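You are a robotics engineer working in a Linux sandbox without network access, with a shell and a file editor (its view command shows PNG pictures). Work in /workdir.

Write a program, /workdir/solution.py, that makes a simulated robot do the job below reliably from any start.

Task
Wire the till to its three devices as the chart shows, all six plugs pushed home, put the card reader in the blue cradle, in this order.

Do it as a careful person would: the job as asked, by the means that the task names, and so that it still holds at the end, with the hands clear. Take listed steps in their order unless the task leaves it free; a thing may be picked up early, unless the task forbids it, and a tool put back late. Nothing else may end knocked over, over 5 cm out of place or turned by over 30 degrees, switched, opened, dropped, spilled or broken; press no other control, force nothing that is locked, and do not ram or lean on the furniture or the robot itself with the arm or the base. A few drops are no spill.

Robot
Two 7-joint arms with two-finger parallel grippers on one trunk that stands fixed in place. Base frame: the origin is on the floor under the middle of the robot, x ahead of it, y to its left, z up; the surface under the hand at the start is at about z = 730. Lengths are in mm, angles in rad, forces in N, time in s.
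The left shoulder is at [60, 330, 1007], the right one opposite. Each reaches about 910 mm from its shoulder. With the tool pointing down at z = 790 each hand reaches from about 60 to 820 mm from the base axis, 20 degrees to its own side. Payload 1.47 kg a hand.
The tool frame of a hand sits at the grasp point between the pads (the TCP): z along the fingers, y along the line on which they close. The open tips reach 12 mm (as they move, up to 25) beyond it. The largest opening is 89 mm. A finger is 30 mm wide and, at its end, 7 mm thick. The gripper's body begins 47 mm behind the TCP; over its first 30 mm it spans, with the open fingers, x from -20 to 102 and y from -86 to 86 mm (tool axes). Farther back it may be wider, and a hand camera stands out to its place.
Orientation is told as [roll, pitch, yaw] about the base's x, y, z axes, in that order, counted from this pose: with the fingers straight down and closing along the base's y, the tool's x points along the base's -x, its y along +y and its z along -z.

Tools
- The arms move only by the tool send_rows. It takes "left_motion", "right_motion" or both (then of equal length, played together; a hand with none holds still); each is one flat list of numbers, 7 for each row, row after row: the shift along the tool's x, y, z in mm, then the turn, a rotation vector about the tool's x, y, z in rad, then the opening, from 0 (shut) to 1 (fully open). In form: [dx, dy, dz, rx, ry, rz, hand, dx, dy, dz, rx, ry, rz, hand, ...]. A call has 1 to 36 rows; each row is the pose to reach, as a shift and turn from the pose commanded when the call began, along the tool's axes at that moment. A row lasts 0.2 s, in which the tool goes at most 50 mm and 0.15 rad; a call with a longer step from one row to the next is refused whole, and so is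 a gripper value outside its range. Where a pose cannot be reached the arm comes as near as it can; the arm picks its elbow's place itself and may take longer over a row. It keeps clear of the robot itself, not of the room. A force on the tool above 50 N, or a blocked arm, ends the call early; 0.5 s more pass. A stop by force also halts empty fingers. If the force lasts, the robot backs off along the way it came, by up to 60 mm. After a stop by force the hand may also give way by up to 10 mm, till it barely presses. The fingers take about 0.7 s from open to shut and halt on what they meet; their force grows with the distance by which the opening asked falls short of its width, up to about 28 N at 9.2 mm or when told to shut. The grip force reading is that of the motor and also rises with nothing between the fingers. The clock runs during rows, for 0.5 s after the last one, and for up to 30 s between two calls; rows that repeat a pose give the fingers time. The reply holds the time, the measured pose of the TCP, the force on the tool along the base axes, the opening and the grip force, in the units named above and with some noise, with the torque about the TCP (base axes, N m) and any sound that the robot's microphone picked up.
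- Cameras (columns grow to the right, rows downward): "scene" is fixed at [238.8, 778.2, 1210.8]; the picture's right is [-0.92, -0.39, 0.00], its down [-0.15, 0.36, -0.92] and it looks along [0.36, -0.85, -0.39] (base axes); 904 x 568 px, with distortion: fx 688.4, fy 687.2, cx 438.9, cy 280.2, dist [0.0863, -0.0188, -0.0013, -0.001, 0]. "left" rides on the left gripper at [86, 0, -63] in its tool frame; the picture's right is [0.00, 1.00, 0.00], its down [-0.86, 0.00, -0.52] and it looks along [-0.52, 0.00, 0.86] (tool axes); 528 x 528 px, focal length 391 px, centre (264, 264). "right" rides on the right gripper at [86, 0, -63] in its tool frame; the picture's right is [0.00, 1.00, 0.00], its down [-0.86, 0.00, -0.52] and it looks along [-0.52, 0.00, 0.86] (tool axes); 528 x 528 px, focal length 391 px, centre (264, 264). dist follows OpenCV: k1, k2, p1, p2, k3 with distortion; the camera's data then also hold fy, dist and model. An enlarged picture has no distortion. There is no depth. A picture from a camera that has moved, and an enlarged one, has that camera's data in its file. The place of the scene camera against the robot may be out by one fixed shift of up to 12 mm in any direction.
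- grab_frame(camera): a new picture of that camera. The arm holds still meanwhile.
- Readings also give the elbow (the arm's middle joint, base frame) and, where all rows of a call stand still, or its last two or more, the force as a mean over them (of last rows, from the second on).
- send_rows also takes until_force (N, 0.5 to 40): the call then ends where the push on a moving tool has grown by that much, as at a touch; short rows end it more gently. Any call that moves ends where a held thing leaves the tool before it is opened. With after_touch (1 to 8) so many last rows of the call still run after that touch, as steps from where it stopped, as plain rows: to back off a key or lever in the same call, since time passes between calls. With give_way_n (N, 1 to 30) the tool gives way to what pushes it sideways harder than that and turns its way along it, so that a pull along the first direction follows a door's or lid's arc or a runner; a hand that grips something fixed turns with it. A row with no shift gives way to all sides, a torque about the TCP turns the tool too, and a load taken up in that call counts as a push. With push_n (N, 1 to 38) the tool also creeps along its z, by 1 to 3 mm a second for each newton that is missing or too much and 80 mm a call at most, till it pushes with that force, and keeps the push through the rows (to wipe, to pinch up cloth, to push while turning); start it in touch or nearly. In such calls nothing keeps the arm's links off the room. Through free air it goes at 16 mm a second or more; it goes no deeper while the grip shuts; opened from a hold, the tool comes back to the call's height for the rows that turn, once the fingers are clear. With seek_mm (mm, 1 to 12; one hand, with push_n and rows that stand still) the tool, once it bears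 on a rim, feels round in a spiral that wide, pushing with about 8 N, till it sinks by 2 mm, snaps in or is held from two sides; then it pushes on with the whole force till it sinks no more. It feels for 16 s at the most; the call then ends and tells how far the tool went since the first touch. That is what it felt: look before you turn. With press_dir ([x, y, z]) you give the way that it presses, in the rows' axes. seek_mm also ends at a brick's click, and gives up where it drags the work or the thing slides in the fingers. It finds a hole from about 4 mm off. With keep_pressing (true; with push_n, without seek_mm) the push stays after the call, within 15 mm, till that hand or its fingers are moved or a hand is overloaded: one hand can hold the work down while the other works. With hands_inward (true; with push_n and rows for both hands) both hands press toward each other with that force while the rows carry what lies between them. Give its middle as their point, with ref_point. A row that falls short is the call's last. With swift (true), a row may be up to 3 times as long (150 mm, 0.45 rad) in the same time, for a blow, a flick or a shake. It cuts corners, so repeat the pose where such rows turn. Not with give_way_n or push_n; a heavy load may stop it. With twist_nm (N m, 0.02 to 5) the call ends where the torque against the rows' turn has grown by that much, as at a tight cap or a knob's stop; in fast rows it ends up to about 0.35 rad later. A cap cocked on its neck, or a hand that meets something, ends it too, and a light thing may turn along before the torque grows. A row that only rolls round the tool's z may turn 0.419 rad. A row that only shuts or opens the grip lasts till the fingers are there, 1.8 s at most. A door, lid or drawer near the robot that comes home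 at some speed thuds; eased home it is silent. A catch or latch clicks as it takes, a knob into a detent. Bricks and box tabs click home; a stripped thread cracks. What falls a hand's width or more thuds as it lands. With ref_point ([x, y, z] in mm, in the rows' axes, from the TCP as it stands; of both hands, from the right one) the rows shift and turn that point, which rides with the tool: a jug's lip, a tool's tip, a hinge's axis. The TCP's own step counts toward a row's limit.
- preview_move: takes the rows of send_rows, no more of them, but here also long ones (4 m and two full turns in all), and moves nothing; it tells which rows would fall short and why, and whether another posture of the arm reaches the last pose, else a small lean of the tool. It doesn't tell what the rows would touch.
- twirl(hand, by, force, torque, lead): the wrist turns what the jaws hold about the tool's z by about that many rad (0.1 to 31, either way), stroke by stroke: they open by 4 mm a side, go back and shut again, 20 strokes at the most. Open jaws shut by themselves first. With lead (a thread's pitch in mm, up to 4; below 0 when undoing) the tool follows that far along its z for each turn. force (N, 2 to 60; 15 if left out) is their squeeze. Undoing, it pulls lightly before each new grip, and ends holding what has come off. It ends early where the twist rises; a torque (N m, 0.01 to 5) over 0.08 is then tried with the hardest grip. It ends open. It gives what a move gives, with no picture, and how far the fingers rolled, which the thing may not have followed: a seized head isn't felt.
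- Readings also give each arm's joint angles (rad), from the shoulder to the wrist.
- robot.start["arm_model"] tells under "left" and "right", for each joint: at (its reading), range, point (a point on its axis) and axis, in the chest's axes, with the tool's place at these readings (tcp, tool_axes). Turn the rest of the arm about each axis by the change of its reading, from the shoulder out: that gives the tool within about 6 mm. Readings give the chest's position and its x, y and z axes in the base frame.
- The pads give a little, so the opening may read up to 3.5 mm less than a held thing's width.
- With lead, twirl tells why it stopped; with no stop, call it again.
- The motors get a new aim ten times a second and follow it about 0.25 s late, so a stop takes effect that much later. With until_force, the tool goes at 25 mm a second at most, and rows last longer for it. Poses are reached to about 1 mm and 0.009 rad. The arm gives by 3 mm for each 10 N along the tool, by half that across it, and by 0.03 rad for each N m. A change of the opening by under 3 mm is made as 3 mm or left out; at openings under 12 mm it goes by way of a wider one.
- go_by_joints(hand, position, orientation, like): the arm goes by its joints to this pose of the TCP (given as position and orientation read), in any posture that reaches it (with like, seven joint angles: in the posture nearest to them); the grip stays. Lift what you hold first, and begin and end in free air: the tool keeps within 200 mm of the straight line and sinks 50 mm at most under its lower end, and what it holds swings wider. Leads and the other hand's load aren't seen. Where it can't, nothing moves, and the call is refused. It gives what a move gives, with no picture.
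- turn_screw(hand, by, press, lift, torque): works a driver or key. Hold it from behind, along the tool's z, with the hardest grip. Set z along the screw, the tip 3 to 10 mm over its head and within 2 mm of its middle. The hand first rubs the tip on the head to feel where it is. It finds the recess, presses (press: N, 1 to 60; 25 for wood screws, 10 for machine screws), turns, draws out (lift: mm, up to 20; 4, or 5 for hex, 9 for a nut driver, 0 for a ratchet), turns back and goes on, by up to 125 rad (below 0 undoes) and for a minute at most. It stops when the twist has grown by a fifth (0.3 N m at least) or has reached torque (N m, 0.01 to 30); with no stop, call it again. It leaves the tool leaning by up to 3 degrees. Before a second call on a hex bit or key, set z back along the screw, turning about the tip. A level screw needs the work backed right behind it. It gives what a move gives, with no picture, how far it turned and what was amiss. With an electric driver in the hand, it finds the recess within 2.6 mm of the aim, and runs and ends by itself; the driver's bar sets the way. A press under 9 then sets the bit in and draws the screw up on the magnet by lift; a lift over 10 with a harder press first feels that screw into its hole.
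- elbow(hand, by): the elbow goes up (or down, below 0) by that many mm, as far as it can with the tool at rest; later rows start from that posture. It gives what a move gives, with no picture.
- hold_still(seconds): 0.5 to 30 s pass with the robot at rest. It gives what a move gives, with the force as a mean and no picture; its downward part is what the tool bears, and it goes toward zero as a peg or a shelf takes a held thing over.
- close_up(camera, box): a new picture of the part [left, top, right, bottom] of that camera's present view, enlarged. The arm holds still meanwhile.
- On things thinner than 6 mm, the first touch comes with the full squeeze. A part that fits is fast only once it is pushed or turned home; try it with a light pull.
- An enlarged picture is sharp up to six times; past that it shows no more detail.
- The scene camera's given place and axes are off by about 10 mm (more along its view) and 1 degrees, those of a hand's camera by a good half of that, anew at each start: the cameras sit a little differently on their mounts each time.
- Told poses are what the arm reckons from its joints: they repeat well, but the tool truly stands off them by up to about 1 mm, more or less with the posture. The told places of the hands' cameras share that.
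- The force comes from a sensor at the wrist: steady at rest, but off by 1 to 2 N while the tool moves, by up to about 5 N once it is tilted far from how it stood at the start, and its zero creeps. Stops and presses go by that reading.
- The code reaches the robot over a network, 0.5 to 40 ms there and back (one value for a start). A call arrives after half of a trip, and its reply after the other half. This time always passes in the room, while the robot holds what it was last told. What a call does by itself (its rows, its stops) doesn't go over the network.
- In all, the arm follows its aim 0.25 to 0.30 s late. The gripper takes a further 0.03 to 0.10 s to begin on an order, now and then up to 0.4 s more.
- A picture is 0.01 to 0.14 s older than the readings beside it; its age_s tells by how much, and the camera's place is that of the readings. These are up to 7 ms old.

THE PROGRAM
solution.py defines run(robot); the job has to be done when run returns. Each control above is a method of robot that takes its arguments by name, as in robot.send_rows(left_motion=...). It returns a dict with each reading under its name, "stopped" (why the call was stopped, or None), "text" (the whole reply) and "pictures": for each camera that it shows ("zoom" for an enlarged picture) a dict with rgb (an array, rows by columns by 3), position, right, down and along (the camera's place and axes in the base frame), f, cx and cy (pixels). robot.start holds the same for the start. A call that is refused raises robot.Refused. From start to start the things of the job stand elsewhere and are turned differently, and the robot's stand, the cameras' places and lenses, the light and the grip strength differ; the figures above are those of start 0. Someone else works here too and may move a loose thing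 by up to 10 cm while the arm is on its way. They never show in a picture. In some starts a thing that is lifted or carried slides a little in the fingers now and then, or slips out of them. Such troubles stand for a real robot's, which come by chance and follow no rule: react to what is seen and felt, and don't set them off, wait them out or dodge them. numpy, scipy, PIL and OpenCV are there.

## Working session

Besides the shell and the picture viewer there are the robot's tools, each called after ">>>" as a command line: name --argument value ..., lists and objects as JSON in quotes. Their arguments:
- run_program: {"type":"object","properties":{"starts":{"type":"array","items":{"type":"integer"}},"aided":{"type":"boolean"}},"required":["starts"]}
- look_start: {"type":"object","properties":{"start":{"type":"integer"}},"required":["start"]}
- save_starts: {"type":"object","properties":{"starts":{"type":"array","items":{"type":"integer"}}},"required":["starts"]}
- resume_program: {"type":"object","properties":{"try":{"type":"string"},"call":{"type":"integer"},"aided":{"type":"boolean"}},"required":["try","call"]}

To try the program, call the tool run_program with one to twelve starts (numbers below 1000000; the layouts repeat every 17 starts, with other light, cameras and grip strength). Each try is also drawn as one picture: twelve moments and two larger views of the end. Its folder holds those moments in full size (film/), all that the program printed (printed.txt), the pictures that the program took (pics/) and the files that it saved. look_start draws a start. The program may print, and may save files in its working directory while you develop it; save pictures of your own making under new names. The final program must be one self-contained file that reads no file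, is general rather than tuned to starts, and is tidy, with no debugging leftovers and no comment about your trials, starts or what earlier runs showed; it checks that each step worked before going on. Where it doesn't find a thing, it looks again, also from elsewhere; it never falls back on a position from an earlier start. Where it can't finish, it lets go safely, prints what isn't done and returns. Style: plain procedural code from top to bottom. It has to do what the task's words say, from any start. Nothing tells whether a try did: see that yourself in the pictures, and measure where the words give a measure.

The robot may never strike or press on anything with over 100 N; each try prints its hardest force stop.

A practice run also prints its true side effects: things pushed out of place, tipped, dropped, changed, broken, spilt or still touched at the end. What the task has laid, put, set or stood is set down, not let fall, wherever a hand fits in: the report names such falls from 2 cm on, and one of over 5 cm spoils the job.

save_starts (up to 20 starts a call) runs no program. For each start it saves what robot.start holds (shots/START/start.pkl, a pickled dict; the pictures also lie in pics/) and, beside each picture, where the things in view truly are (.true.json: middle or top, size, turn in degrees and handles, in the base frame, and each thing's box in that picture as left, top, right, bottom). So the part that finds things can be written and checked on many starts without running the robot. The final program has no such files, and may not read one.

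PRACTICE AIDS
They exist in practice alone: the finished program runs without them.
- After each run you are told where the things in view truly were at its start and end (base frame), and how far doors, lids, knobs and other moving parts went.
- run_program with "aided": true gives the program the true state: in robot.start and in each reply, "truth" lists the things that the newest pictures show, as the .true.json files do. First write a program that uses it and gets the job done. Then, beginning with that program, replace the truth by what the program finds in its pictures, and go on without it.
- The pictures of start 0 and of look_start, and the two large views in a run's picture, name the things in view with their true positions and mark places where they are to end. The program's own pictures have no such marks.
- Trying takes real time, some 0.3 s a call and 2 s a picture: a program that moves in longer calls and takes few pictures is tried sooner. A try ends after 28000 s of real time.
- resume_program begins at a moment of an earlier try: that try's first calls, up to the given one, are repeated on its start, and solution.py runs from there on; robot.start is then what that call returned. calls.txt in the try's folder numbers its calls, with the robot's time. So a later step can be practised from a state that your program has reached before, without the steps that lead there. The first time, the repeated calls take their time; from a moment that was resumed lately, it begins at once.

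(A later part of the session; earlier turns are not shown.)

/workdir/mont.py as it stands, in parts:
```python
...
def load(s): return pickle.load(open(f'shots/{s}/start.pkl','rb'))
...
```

View /workdir/v/b.png

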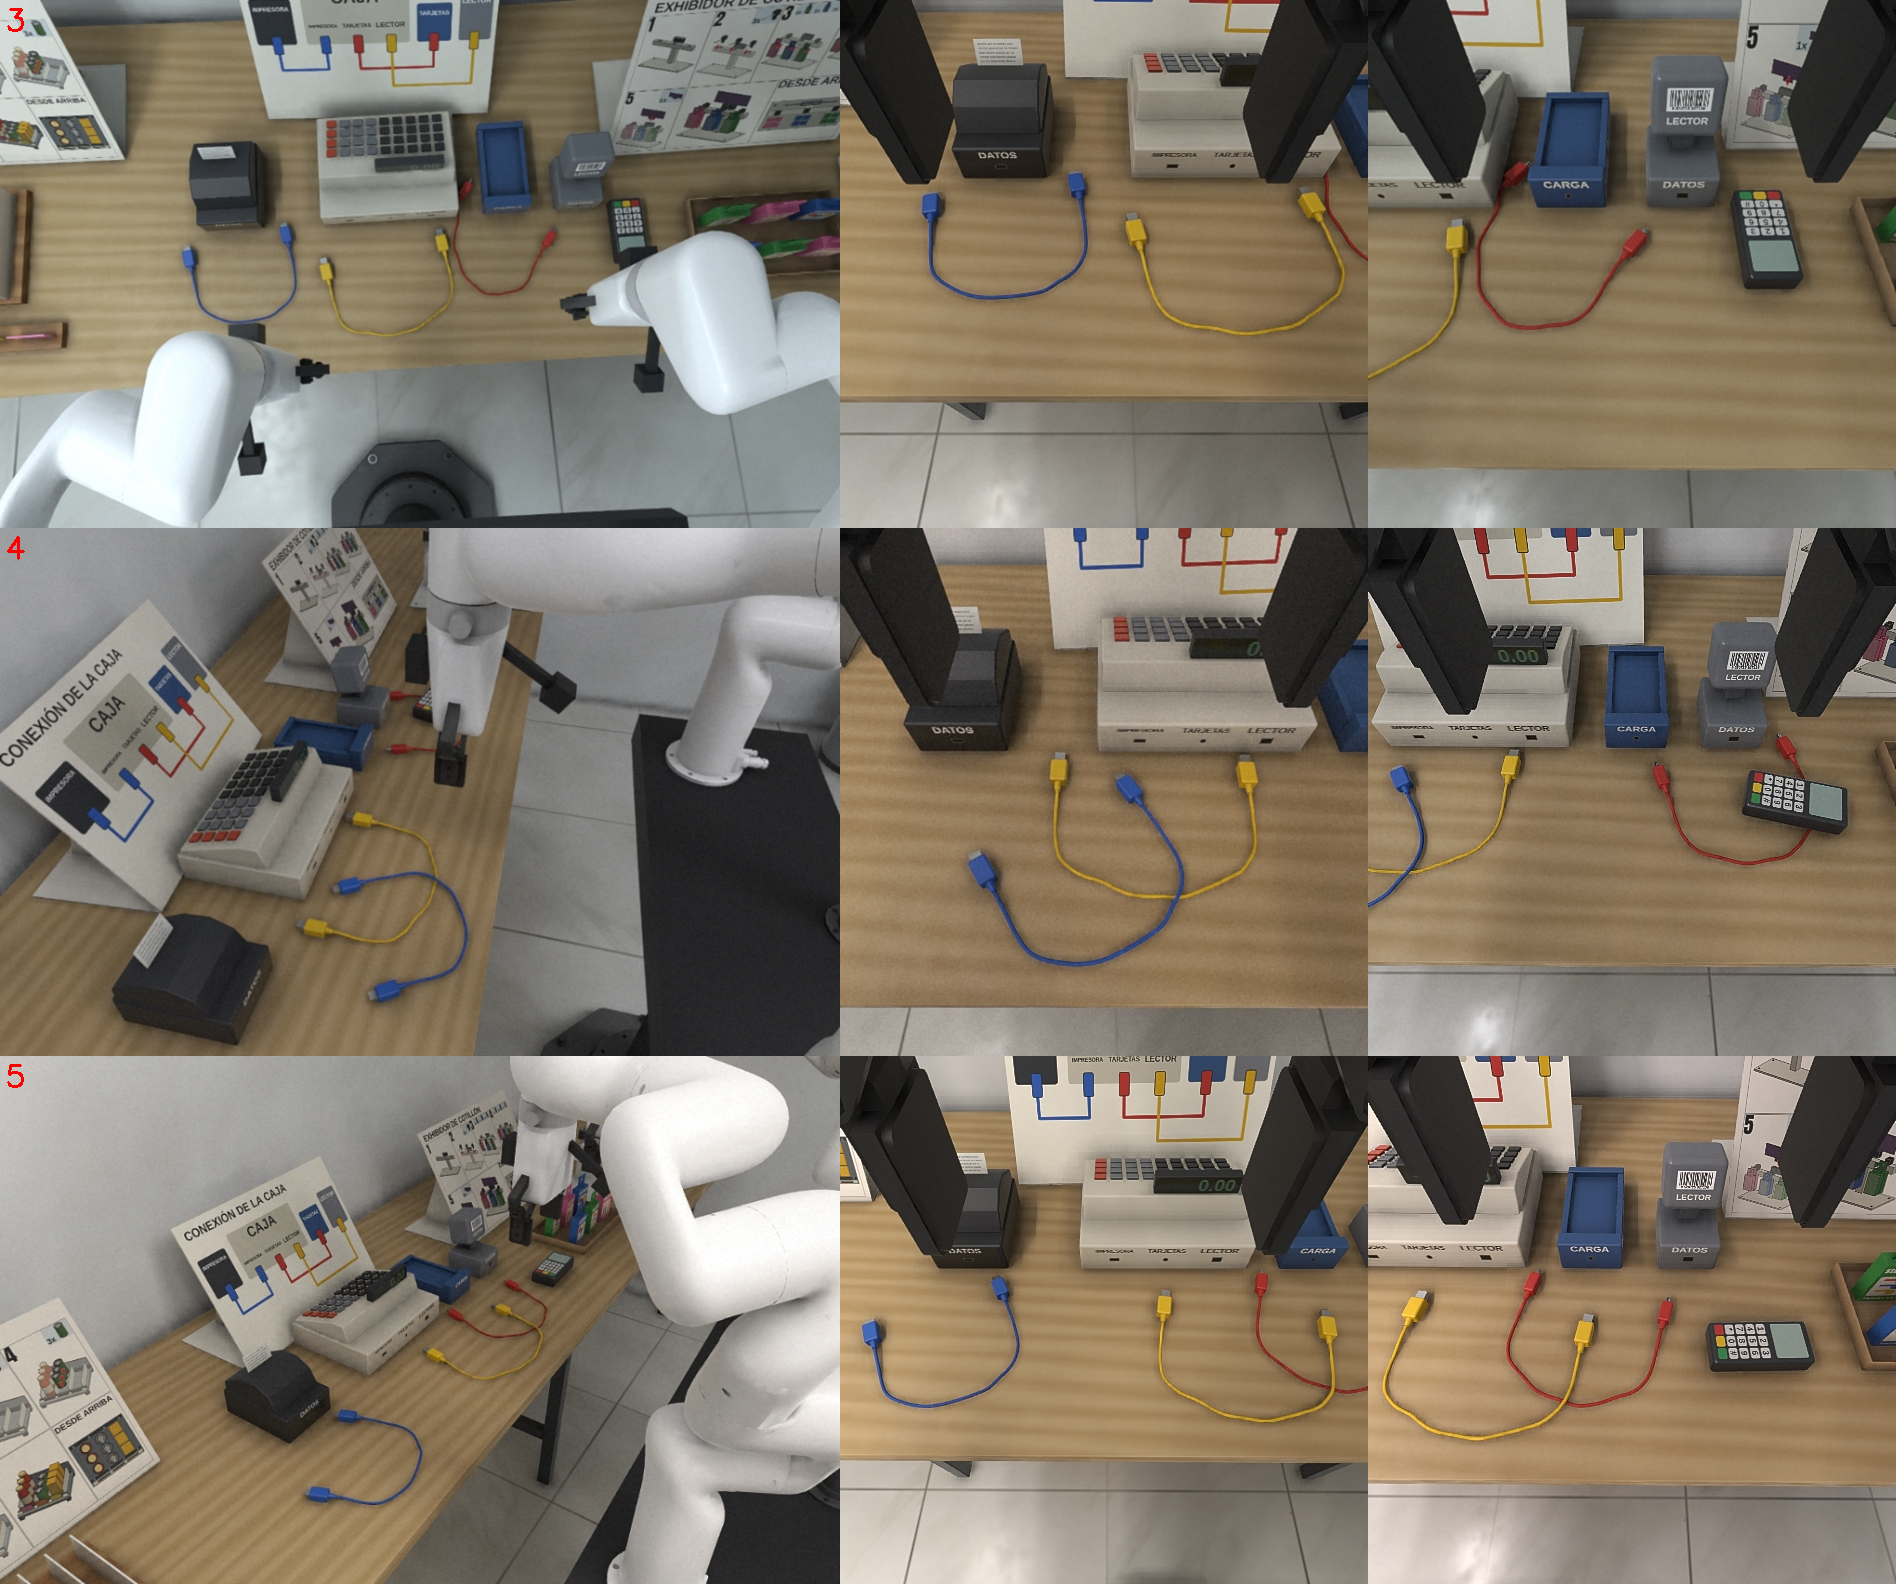

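View /workdir/v/c.png

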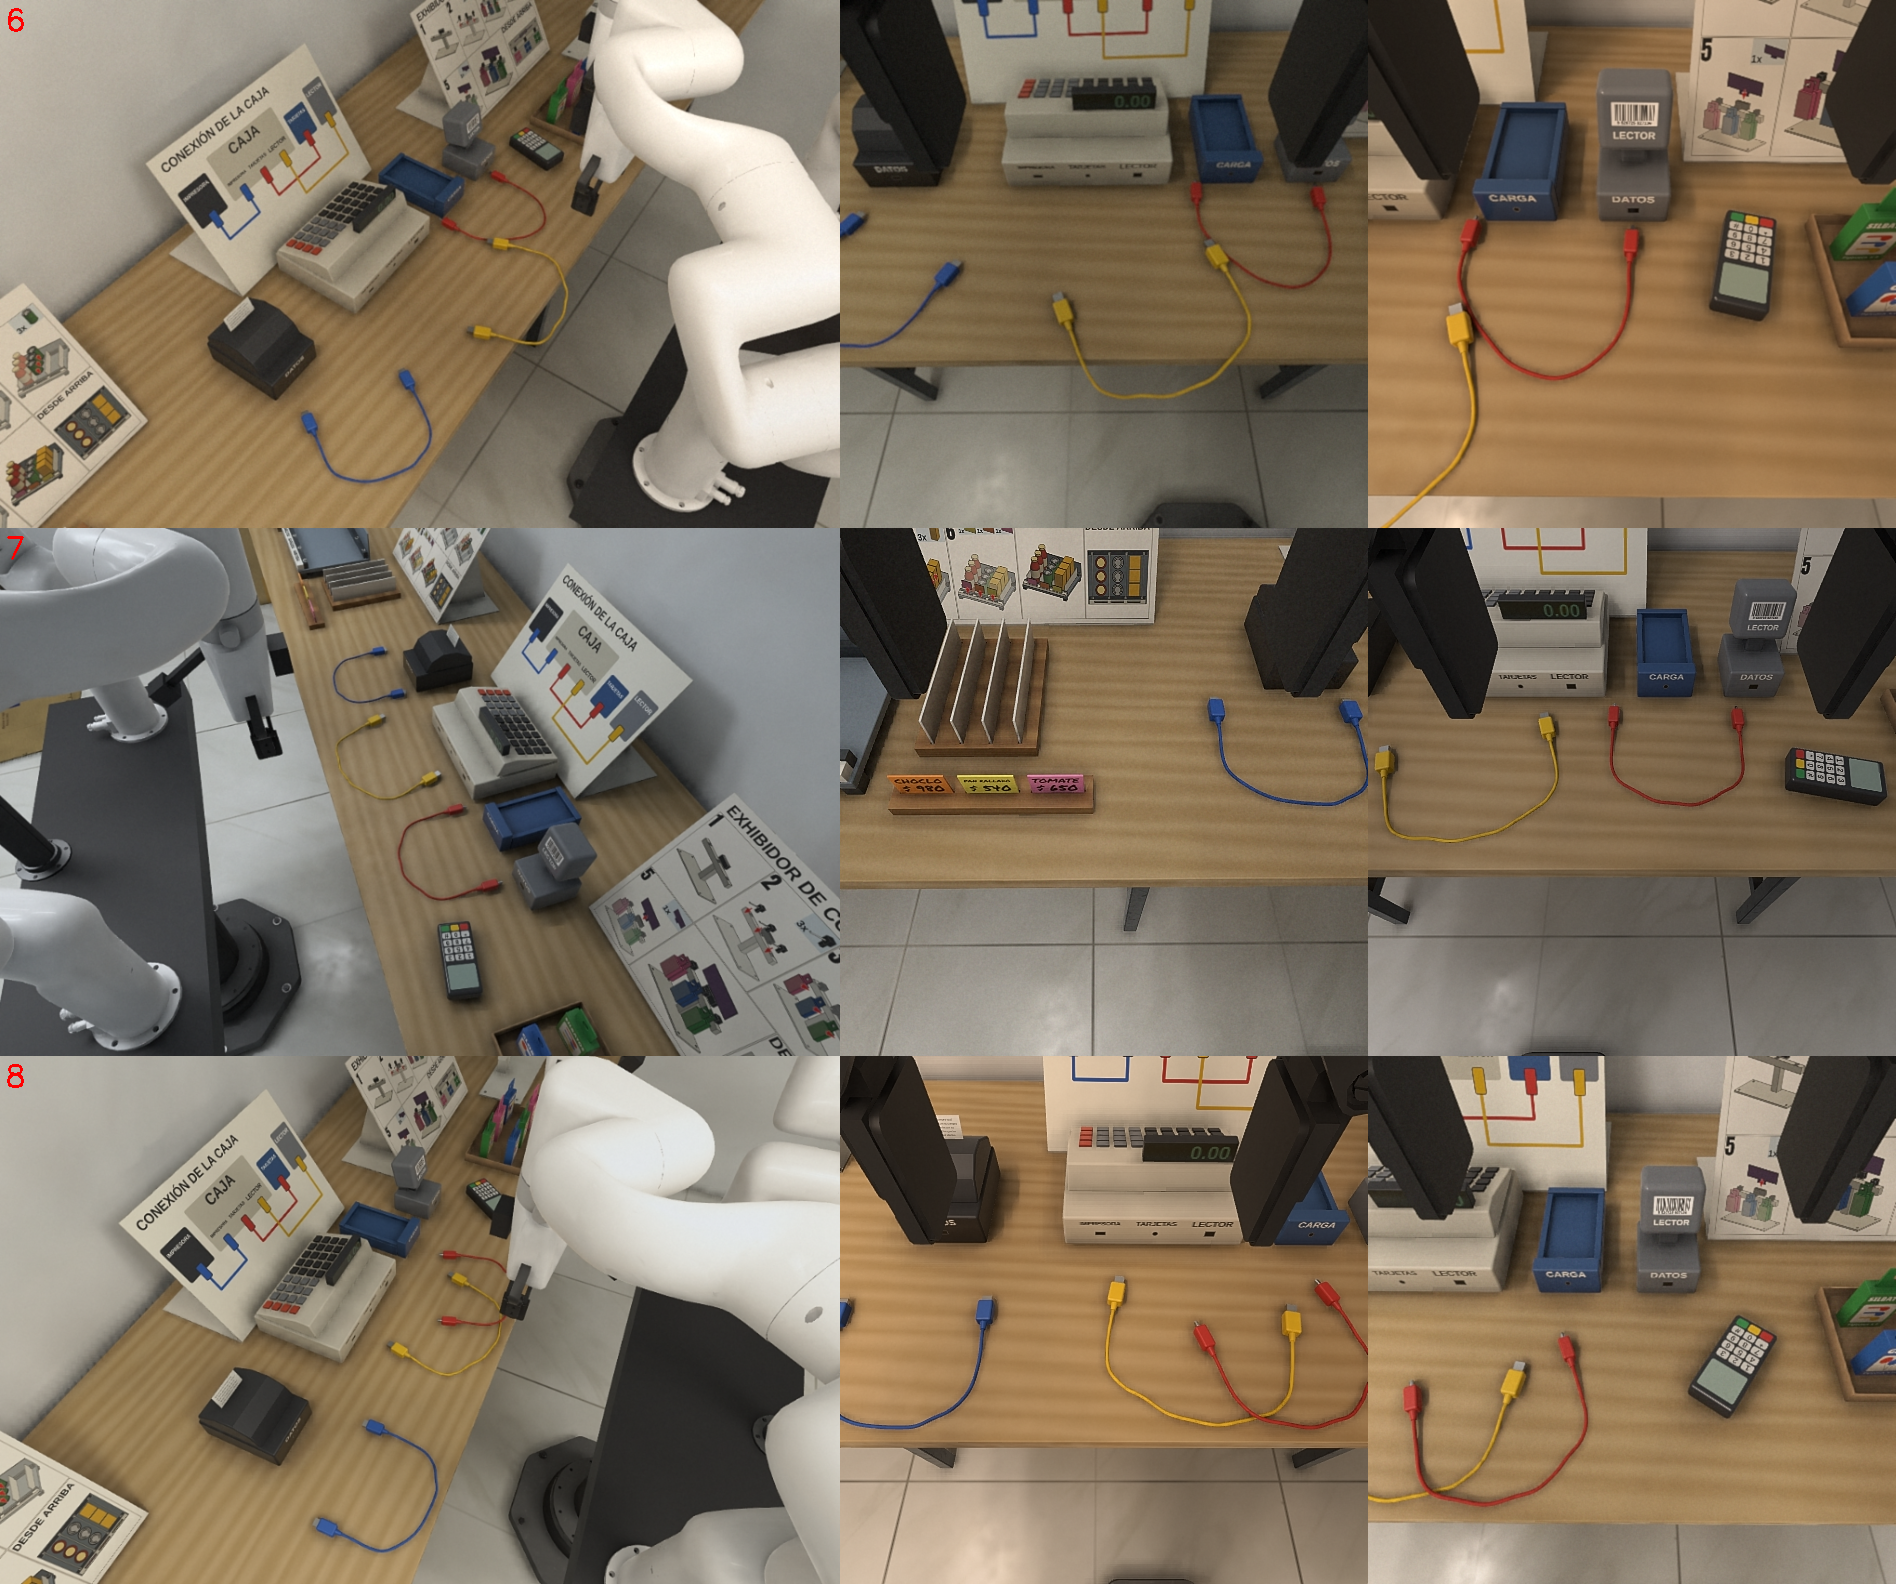

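View /workdir/v/d.png

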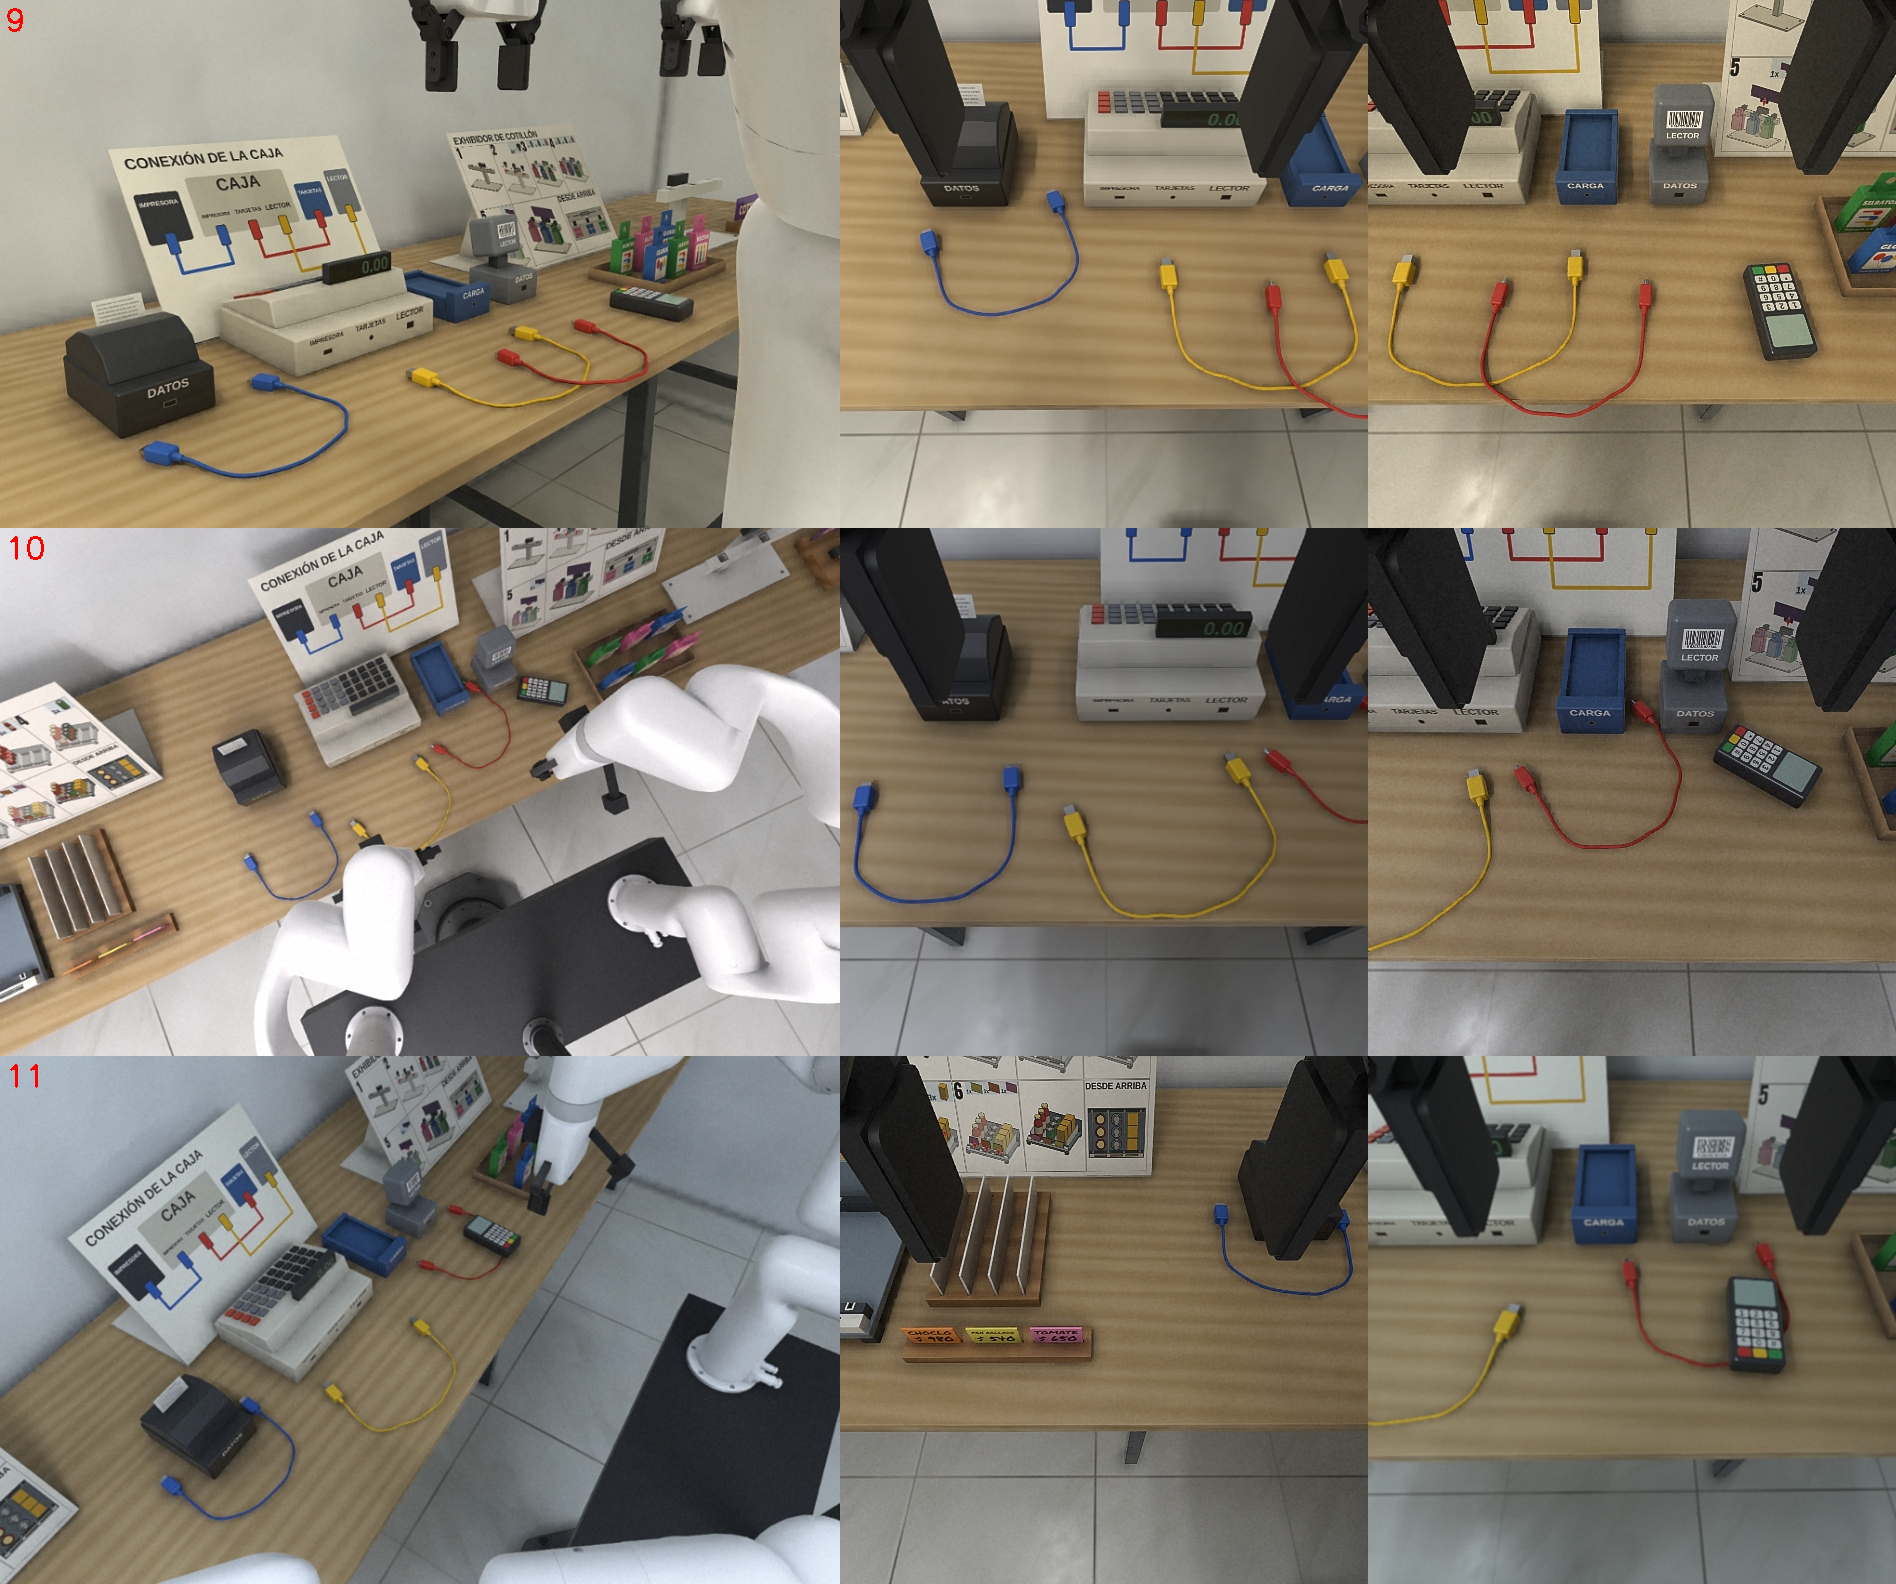

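View /workdir/v/e.png

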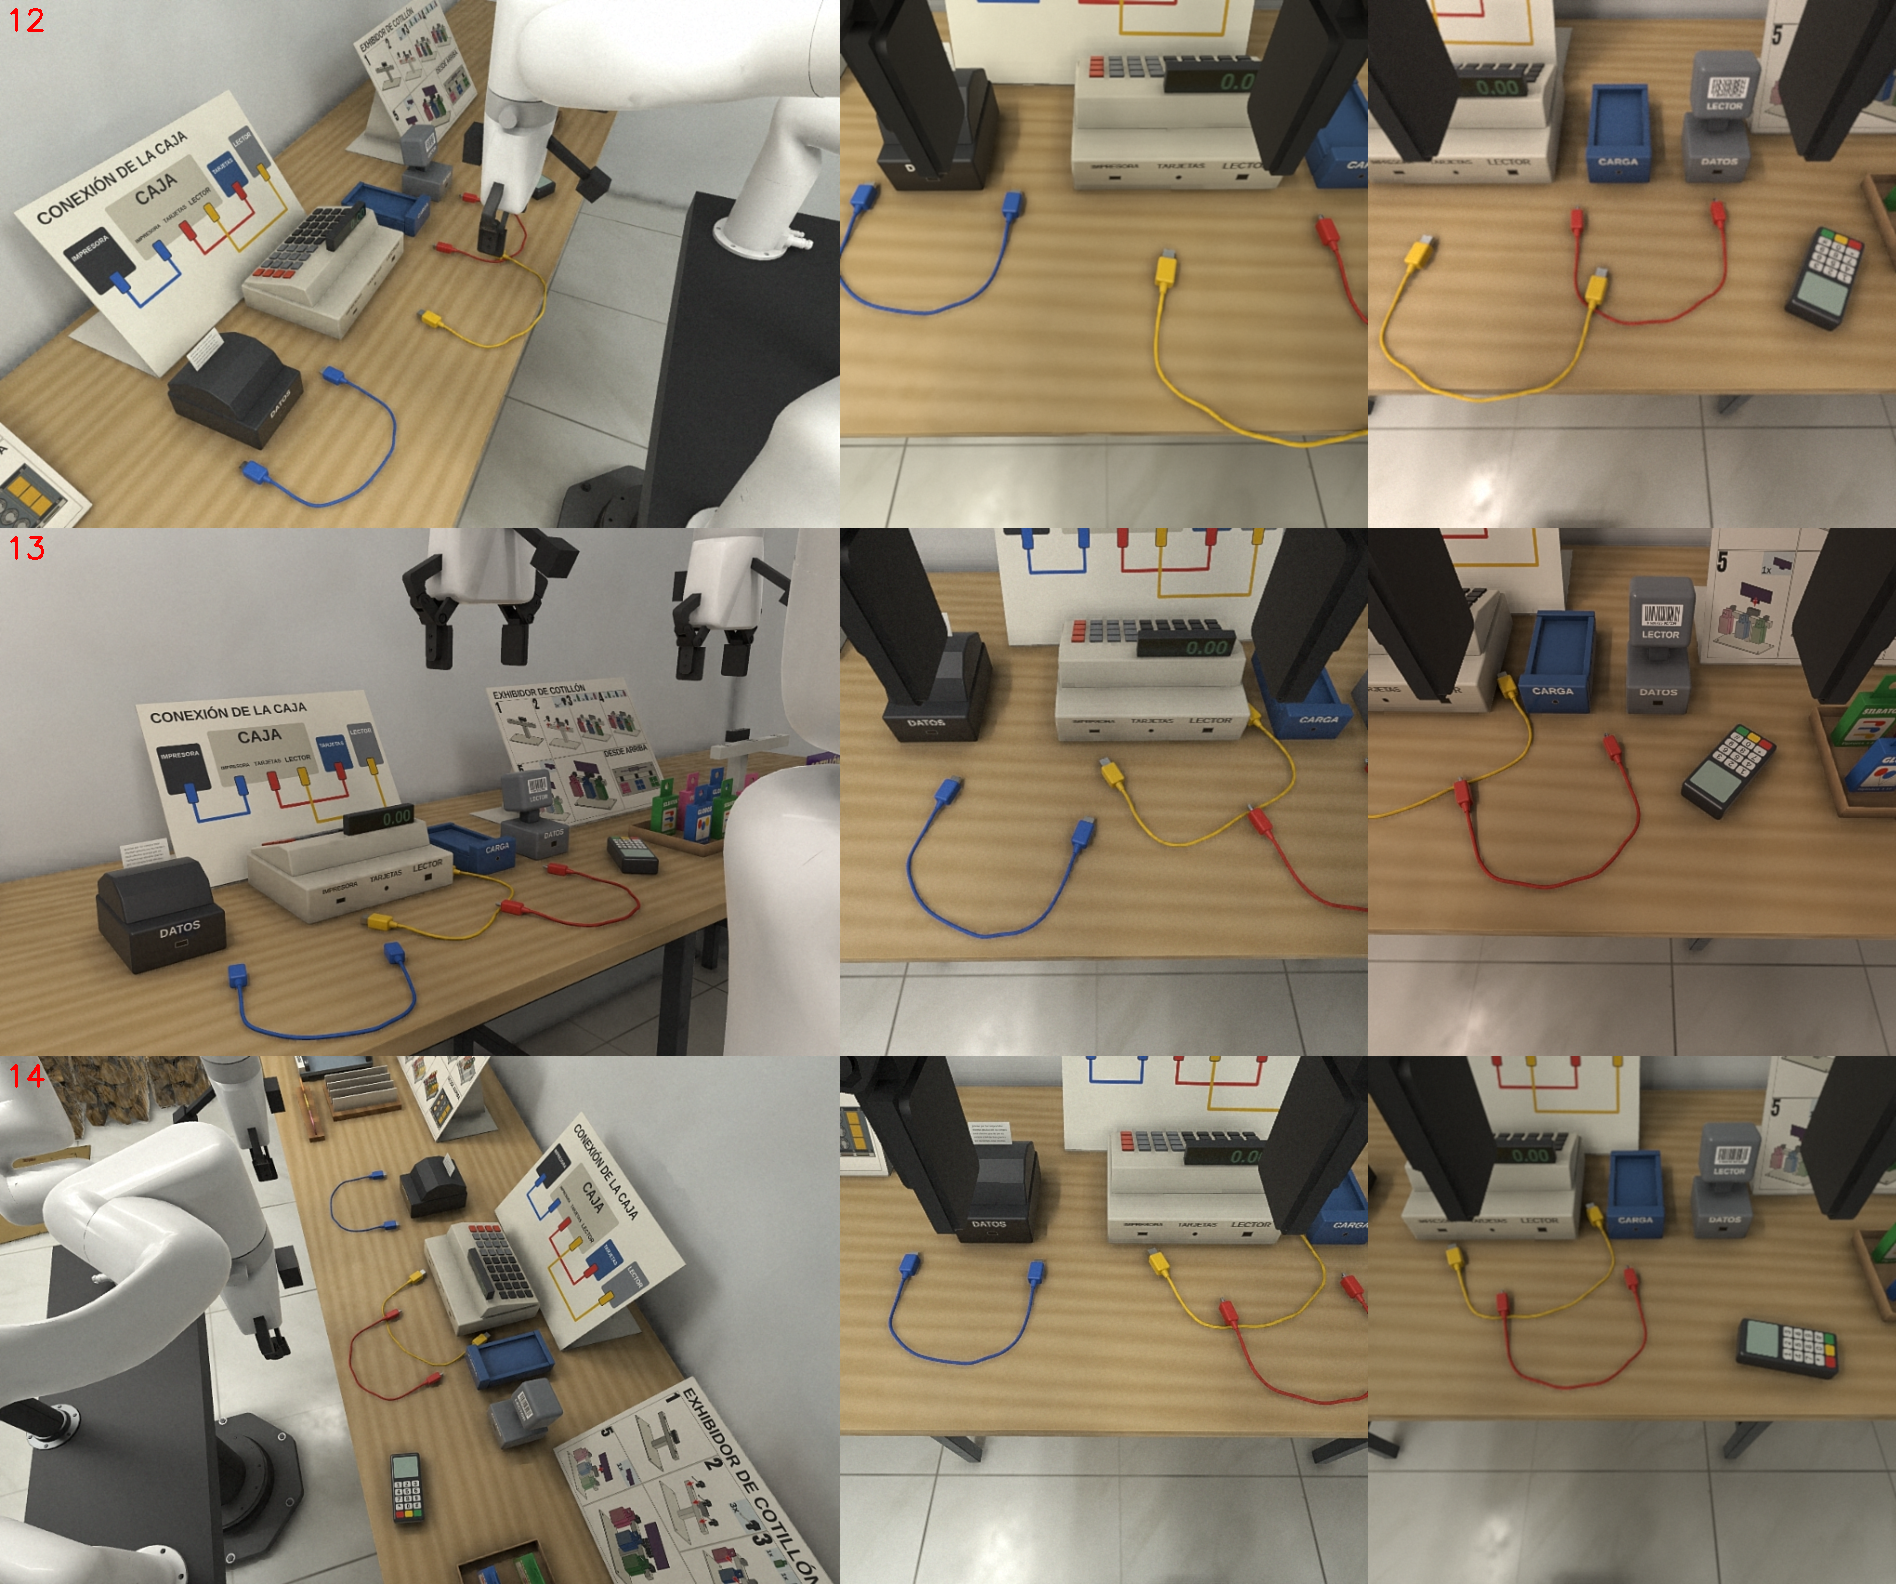

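View /workdir/v/f.png

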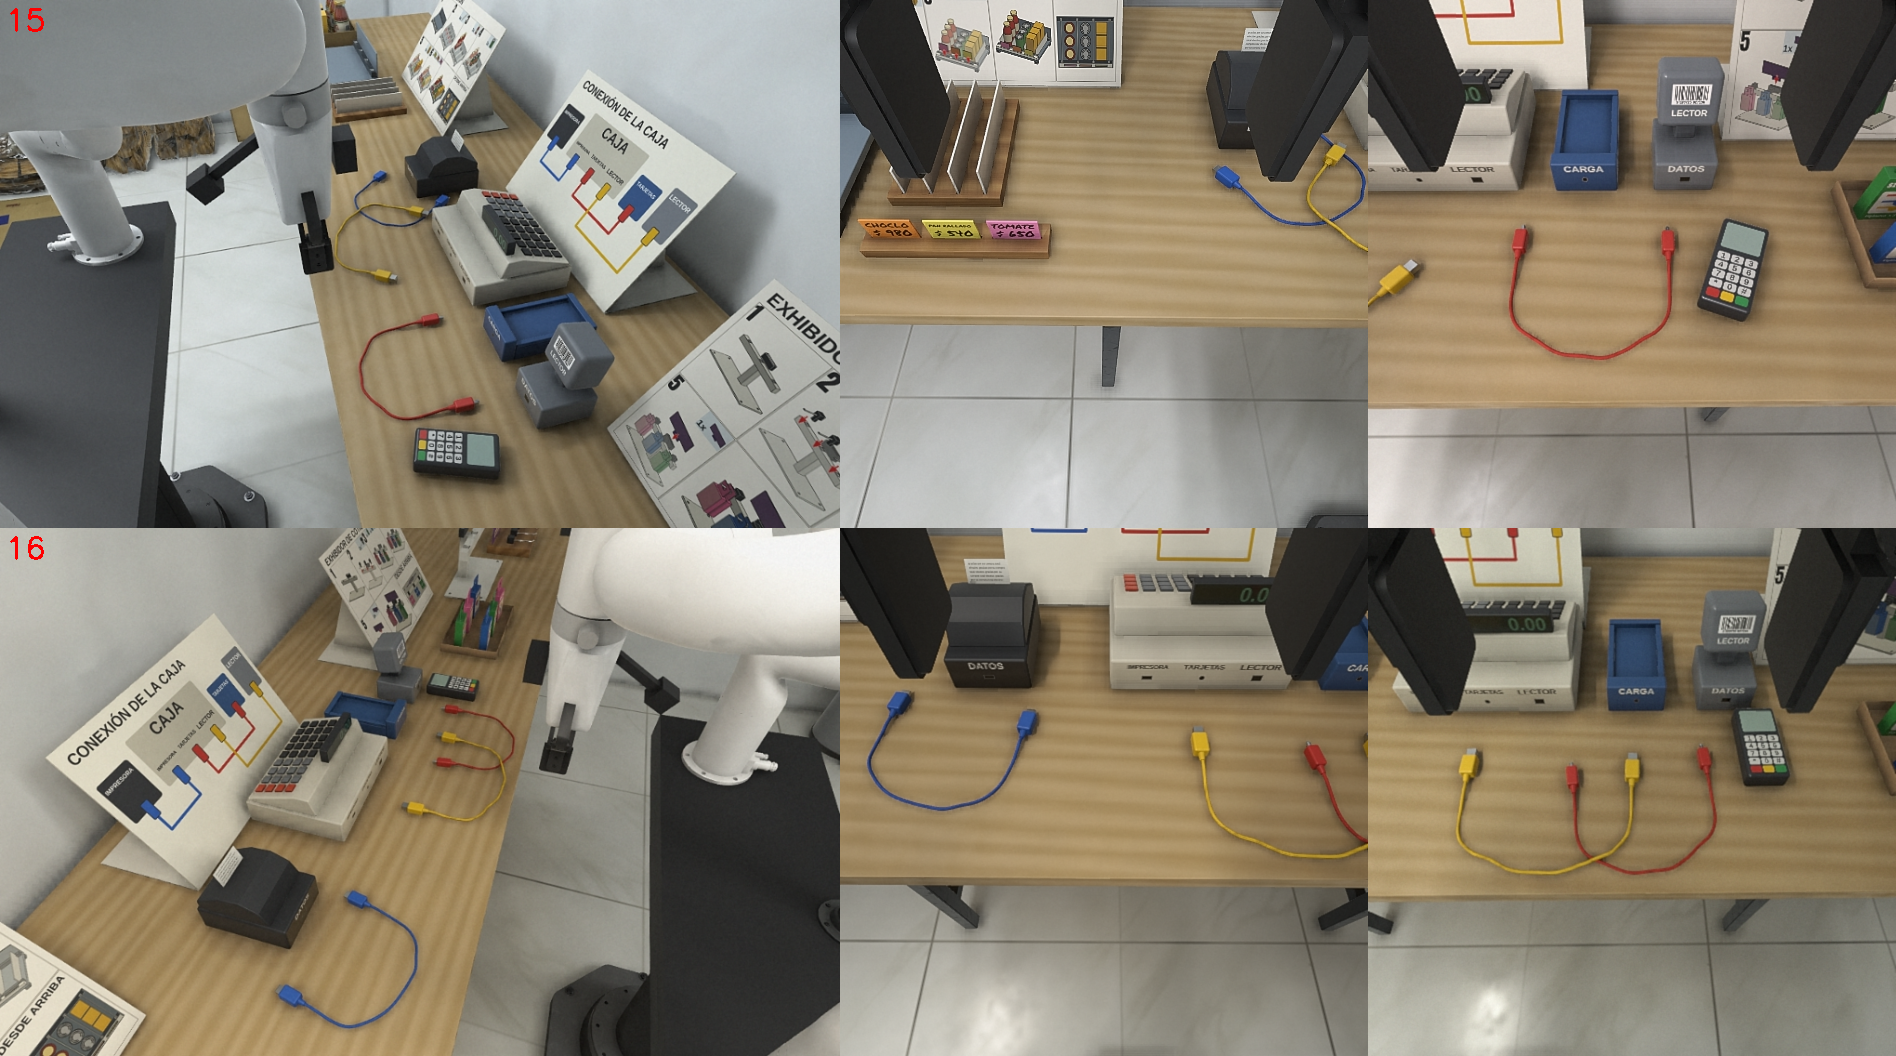

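```bash
cd /workdir; cat > tr.py <<'E'
import json,pickle,sys
import numpy as np
for s in map(int,sys.argv[1:]):
    d=pickle.load(open(f'shots/{s}/start.pkl','rb'))
    T=json.load(open(f'shots/{s}/pics/000_scene.true.json'))['things']
    print(s,'L',d['left_position'],d['left_orientation'],'R',d['right_position'],d['right_orientation'],'chest',d['chest position'],'sh',d['arm_model']['left']['point'][0], 'f',d['pictures']['left']['f'],d['pictures']['right']['f'])
    o=''
    for t in T:
        if 'lead' in t['name']: continue
        c=t.get('centre',t.get('top'))
        o+=f" {t['name'][0]+t['name'].split()[1][0]}{[int(a) for a in c]}/{int(t['yaw'])}"+(f"t{t['tilt']}" if t.get('tilt',0) not in (0,90) else '')
    print('   ',o)
E
python3 tr.py $(seq 0 16)
```

```text
0 L [429.9, 171.1, 1027.3] [0.0, 0.0, -0.002] R [405.1, -223.7, 1068.6] [-0.002, 0.0, 0.0] chest [-0.1, 0.1, 1007.0] sh [60.0, 330.0, 0.0] f 391.0 391.0
     bp[561, 318, 737]/-88 bp[566, 138, 737]/-88 yp[501, 181, 738]/-79t88 yp[544, -35, 737]/-79 rp[568, -125, 737]/-115 rp[491, -288, 737]/-115 cr[613, -397, 744]/-63 bc[743, -165, 760]/-90
1 L [388.3, 47.8, 1091.6] [0.0, -0.002, -0.005] R [403.3, -227.2, 1056.9] [0.0, -0.002, 0.0] chest [-0.0, 0.1, 1006.9] sh [60.0, 330.0, 0.0] f 391.0 391.0
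     bp[538, 309, 737]/-120 bp[448, 153, 737]/-120 yp[676, 131, 737]/-108 yp[609, -79, 737]/-108 rp[618, -168, 737]/-98 rp[592, -346, 737]/-98 cr[585, -506, 744]/123 bc[743, -265, 760]/-90
2 L [361.6, 593.6, 1082.3] [0.0, 0.0, 0.0] R [424.7, -184.2, 1082.2] [0.002, -0.002, -0.001] chest [-0.0, -0.2, 1006.9] sh [60.0, 330.0, 0.0] f 391.0 391.0
     bp[680, 419, 737]/-97 bp[658, 240, 737]/-97 yp[506, 116, 737]/-70 yp[583, -90, 737]/-68 rp[569, 11, 737]/-85 rp[590, -167, 737]/-85 cr[579, -381, 744]/-175 bc[743, -165, 760]/-90 tp[479, 675, 757]/-90t2 bp[479, 750, 757]/-90t2 th[480, 750, 738]/-90 sd[645, 726, 762]/-90
3 L [433.6, 161.7, 1040.4] [0.0, 0.002, 0.0] R [493.6, -291.2, 1031.4] [-0.002, 0.0, 0.0] chest [0.1, 0.1, 1006.9] sh [60.0, 330.0, 0.0] f 391.0 391.0
     bp[654, 372, 737]/-79 bp[688, 195, 737]/-79 yp[615, 124, 737]/-79 yp[656, -92, 737]/-79 rp[754, -144, 737]/-125 rp[650, -291, 737]/-125 cr[654, -432, 744]/90 bc[793, -215, 760]/-90 pb[597, -590, 787]/-88 pw[663, -590, 787]/-88
4 L [448.0, 116.4, 1050.5] [0.0, 0.003, 0.002] R [413.5, -208.2, 1092.5] [0.0, -0.002, 0.002] chest [0.1, 0.0, 1006.7] sh [60.0, 330.0, 0.0] f 391.0 391.0
     bp[499, 239, 737]/-56 bp[597, 88, 737]/-57 yp[622, 170, 737]/-91 yp[619, -50, 737]/-92 rp[604, -247, 737]/-74 rp[653, -420, 737]/-74 cr[563, -409, 747]/165t3 bc[743, -215, 760]/-90
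5 L [367.3, 135.7, 1120.6] [0.0, 0.0, 0.0] R [407.6, -219.0, 1092.6] [0.0, -0.002, 0.0] chest [-0.0, 0.2, 1006.9] sh [60.0, 330.0, 0.0] f 391.0 391.0
     bp[538, 454, 737]/-65 bp[613, 290, 737]/-65 yp[584, 55, 737]/-99 yp[550, -162, 738]/-99t89 rp[624, -88, 737]/-104 rp[580, -263, 737]/-104 cr[530, -371, 744]/-179 bc[743, -165, 760]/-90
6 L [326.3, 216.9, 1128.5] [-0.004, 0.002, 0.0] R [452.7, -97.1, 1042.3] [0.0, 0.0, 0.0] chest [0.0, 0.1, 1007.0] sh [60.0, 330.0, 0.0] f 391.0 391.0
     bp[580, 595, 737]/-118 bp[494, 437, 737]/-118 yp[440, 278, 737]/-69 yp[520, 73, 737]/-69 rp[633, 87, 737]/-94 rp[621, -93, 737]/-94 cr[594, -213, 744]/76 bc[743, 35, 760]/-90 pb[547, -340, 787]/-88 pw[613, -340, 787]/-88 bc[613, -420, 787]/-87
7 L [378.1, 574.1, 1069.8] [0.0, -0.003, 0.004] R [354.7, -167.6, 1101.1] [0.0, -0.002, -0.002] chest [-0.0, 0.0, 1006.9] sh [60.0, 330.0, 0.0] f 391.0 391.0
     bp[661, 421, 737]/-91 bp[657, 241, 737]/-91 yp[579, 168, 737]/-74 yp[641, -43, 737]/-74 rp[661, -138, 737]/-92 rp[656, -318, 737]/-92 cr[552, -427, 744]/168 bc[793, -215, 760]/-90 tp[529, 625, 757]/-90t2 bp[529, 700, 757]/-90t2 th[530, 700, 738]/-90
8 L [370.6, 126.7, 1077.2] [0.0, 0.0, 0.0] R [437.5, -244.2, 1101.3] [-0.004, 0.002, 0.001] chest [-0.0, 0.0, 1007.0] sh [60.0, 330.0, 0.0] f 391.0 391.0
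     bp[532, 448, 737]/-88 bp[537, 268, 737]/-88 yp[567, 104, 737]/-101 yp[524, -112, 737]/-101 rp[502, -1, 737]/-71 rp[567, -170, 737]/-69 cr[545, -368, 744]/55 bc[743, -165, 760]/-90
9 L [387.7, 253.4, 1102.9] [0.0, -0.003, 0.002] R [370.8, -124.5, 1113.3] [0.0, 0.0, 0.0] chest [0.0, -0.1, 1006.7] sh [60.0, 330.0, 0.0] f 391.0 391.0
     bp[589, 481, 737]/-67 bp[660, 316, 737]/-67 yp[537, 165, 737]/-87 yp[545, -55, 737]/-87 rp[505, 37, 737]/-97 rp[502, -145, 737]/-94 cr[482, -304, 744]/94 bc[743, -65, 760]/-90
10 L [368.2, 133.3, 1087.9] [0.0, 0.0, 0.0] R [408.8, -217.4, 1071.9] [0.0, 0.0, -0.002] chest [-0.0, -0.1, 1006.8] sh [60.0, 330.0, 0.0] f 391.0 391.0
     bp[526, 433, 737]/-81 bp[553, 255, 737]/-81 yp[489, 173, 737]/-69 yp[567, -33, 737]/-69 rp[580, -88, 737]/-53 rp[689, -231, 737]/-53 cr[599, -381, 744]/144 bc[743, -165, 760]/-90
11 L [384.2, 565.1, 1098.5] [0.0, 0.0, 0.0] R [432.1, -249.3, 1056.9] [0.0, 0.0, 0.0] chest [0.0, 0.0, 1007.0] sh [60.0, 330.0, 0.0] f 391.0 391.0
     bp[755, 388, 737]/-94 bp[744, 209, 737]/-94 yp[635, 108, 737]/-105 yp[577, -104, 737]/-105 rp[650, -247, 737]/-80 rp[680, -424, 737]/-80 cr[571, -388, 747]/-96t2 bc[793, -215, 760]/-90 tp[529, 625, 757]/-90t2 bp[529, 700, 757]/-90t2 th[530, 700, 738]/-90
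12 L [422.6, 187.9, 1026.2] [0.002, 0.002, 0.0] R [370.4, -127.3, 1076.3] [0.002, 0.0, 0.002] chest [0.0, 0.1, 1007.1] sh [60.0, 330.0, 0.0] f 391.0 391.0
     bp[641, 476, 737]/-94 bp[627, 296, 737]/-94 yp[537, 123, 737]/-102 yp[490, -92, 737]/-102 rp[586, -63, 737]/-86 rp[598, -242, 737]/-86 cr[502, -353, 744]/61 bc[743, -115, 760]/-90
13 L [451.3, 214.5, 1089.2] [0.0, 0.0, 0.0] R [433.3, -162.8, 1059.9] [0.0, 0.0, 0.0] chest [-0.0, 0.1, 1006.7] sh [60.0, 330.0, 0.0] f 391.0 391.0
     bp[622, 408, 737]/-109 bp[562, 238, 737]/-109 yp[646, 202, 737]/-62 yp[749, 8, 737]/-62 rp[577, 28, 737]/-68 rp[645, -139, 737]/-68 cr[610, -276, 744]/50 bc[793, -65, 760]/-90 pb[597, -440, 787]/-88
14 L [404.7, 224.3, 1099.9] [0.002, -0.002, 0.0] R [373.9, -117.0, 1120.5] [0.0, 0.0, 0.0] chest [-0.1, 0.1, 1007.1] sh [60.0, 330.0, 0.0] f 391.0 391.0
     bp[660, 504, 737]/-94 bp[646, 324, 737]/-94 yp[665, 153, 737]/-67 yp[751, -50, 737]/-67 rp[582, 67, 738]/-76 rp[624, -108, 737]/-76 cr[510, -302, 744]/-12 bc[793, -115, 760]/-90
15 L [336.1, 619.9, 1079.3] [0.0, 0.0, 0.0] R [430.5, -170.6, 1072.4] [0.0, -0.001, -0.002] chest [0.0, -0.1, 1007.0] sh [60.0, 330.0, 0.0] f 391.0 391.0
     bp[642, 442, 737]/-51 bp[754, 302, 737]/-52 yp[689, 277, 738]/-131t92 yp[567, 94, 737]/-126 rp[619, -39, 737]/-91 rp[615, -219, 737]/-91 cr[576, -293, 744]/-111 bc[793, -115, 760]/-90 tp[529, 725, 757]/-90t2 bp[529, 800, 757]/-90t2 th[530, 800, 738]/-90
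16 L [383.0, 81.2, 1070.8] [0.0, 0.0, 0.0] R [388.4, -251.6, 1101.8] [0.0, 0.0, 0.0] chest [-0.2, -0.0, 1006.9] sh [60.0, 330.0, 0.0] f 391.0 391.0
     bp[671, 361, 737]/-101 bp[636, 184, 737]/-101 yp[605, -38, 737]/-89 yp[595, -258, 737]/-92 rp[584, -179, 737]/-82 rp[612, -356, 737]/-85 cr[629, -432, 744]/-89 bc[793, -265, 760]/-90
```

```bash
cd /workdir; cat > xlib.py <<'E'
import time, pickle
import numpy as np, cv2
from scipy.spatial.transform import Rotation as Rot
R0=np.diag([-1.,1,-1])
S={}
def rot(roll=0,pitch=0,yaw=0): return Rot.from_euler('xyz',[roll,pitch,yaw]).as_matrix()@R0
def pose(h): return np.array(S['r'][h+'_position']),rot(*S['r'][h+'_orientation'])
def init(robot):
    S['robot']=robot; S['r']=robot.start; S['open']={'left':1.,'right':1.}; S['log']=[]
def brief(h):
    r=S['r']; return f"t={r['time_s']} p={r[h+'_position']} o={r[h+'_orientation']} F={r[h+'_ft_force']} T={r[h+'_ft_torque']} w={r[h+'_gripper_width']} g={r[h+'_grip_force']} stop={r['stopped']}"
def move(h,p=None,R=None,opening=None,step=40,hold=0,**kw):
    p0,Rc=pose(h)
    p=p0 if p is None else np.array(p,float); R=Rc if R is None else R
    if opening is not None: S['open'][h]=opening
    d=Rc.T@(p-p0); w=Rot.from_matrix(Rc.T@R).as_rotvec()
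    n=int(max(1,np.ceil(np.linalg.norm(d)/step),np.ceil(np.linalg.norm(w)/0.13)))
    rows=[]
    for i in list(range(1,n+1))+[n]*hold: rows+=[*(d*i/n),*(w*i/n),S['open'][h]]
    t=time.time()
    S['r']=S['robot'].send_rows(**{h+'_motion':[float(a) for a in rows]},**kw)
    print(h,'move',np.round(p,1),n,brief(h),'pics',list(S['r'].get('pictures',{})),round(time.time()-t,1))
    return S['r']
def shot(h,name,box=None):
    t=time.time()
    r=S['robot'].grab_frame(camera=h) if box is None else S['robot'].close_up(camera=h,box=[float(b) for b in box])
    P=list(r['pictures'].values())[0]
    S['log'].append(dict(name=name,hand=h,pic=P,r={k:v for k,v in r.items() if k!='pictures'},last={k:v for k,v in S['r'].items() if k!='pictures'}))
    print('shot',name,P['rgb'].shape,P['f'],P['cx'],P['cy'],round(time.time()-t,1), list(r.keys()) if len(S['log'])<3 else '')
    S['pic']=P
    return P
def proj(P,X):
    d=np.array(X,float)-P['position']; z=d@P['along']
    return np.array([P['cx']+P['f']*(d@P['right'])/z,P['cy']+P['f']*(d@P['down'])/z])
def campose(target,dist,elev,yaw=0):
    # camera looks at target from dist, elev = angle under the horizontal
    R=rot(0,-(np.pi/2-elev-np.arctan2(.5177,.8556)),yaw)
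    c=np.array(target)-dist*(R@np.array([-.5177,0,.8556]))
    return c-R@np.array([86,0,-63.]),R
def dump(): pickle.dump(S['log'],open('log.pkl','wb'))
E
cat > x1.py <<'E'
def run(robot):
    init(robot)
    for h,ys in (('right',[-275,-165,-70]),('left',[20,110,320])):
        for y in ys:
            p,R=campose([670,y,750],200,np.radians(25))
            move(h,p,R)
            shot(h,f'sock{y}')
            shot(h,f'sockz{y}',[176,176,352,352])
        move(h,[400,-250 if h=='right' else 250,1000],rot())
    print(S['r']['text'])
    for h,c,yaw in (('left',[561,318,737],2),('right',[544,-35,737],11),('right',[568,-125,737],-25)):
        for el,dy in ((89,0),(35,1.2 if h=='right' else -1.2)):
            p,R=campose(c,200,np.radians(el),np.radians(yaw)+dy)
            move(h,p+[0,0,80],R)
            move(h,p,R)
            shot(h,'plug')
            shot(h,'plugz',[194,194,334,334])
        move(h,[400,-250 if h=='right' else 250,1000],rot())
    dump()
E
cat xlib.py x1.py > solution.py
```

```text
(no output)
```

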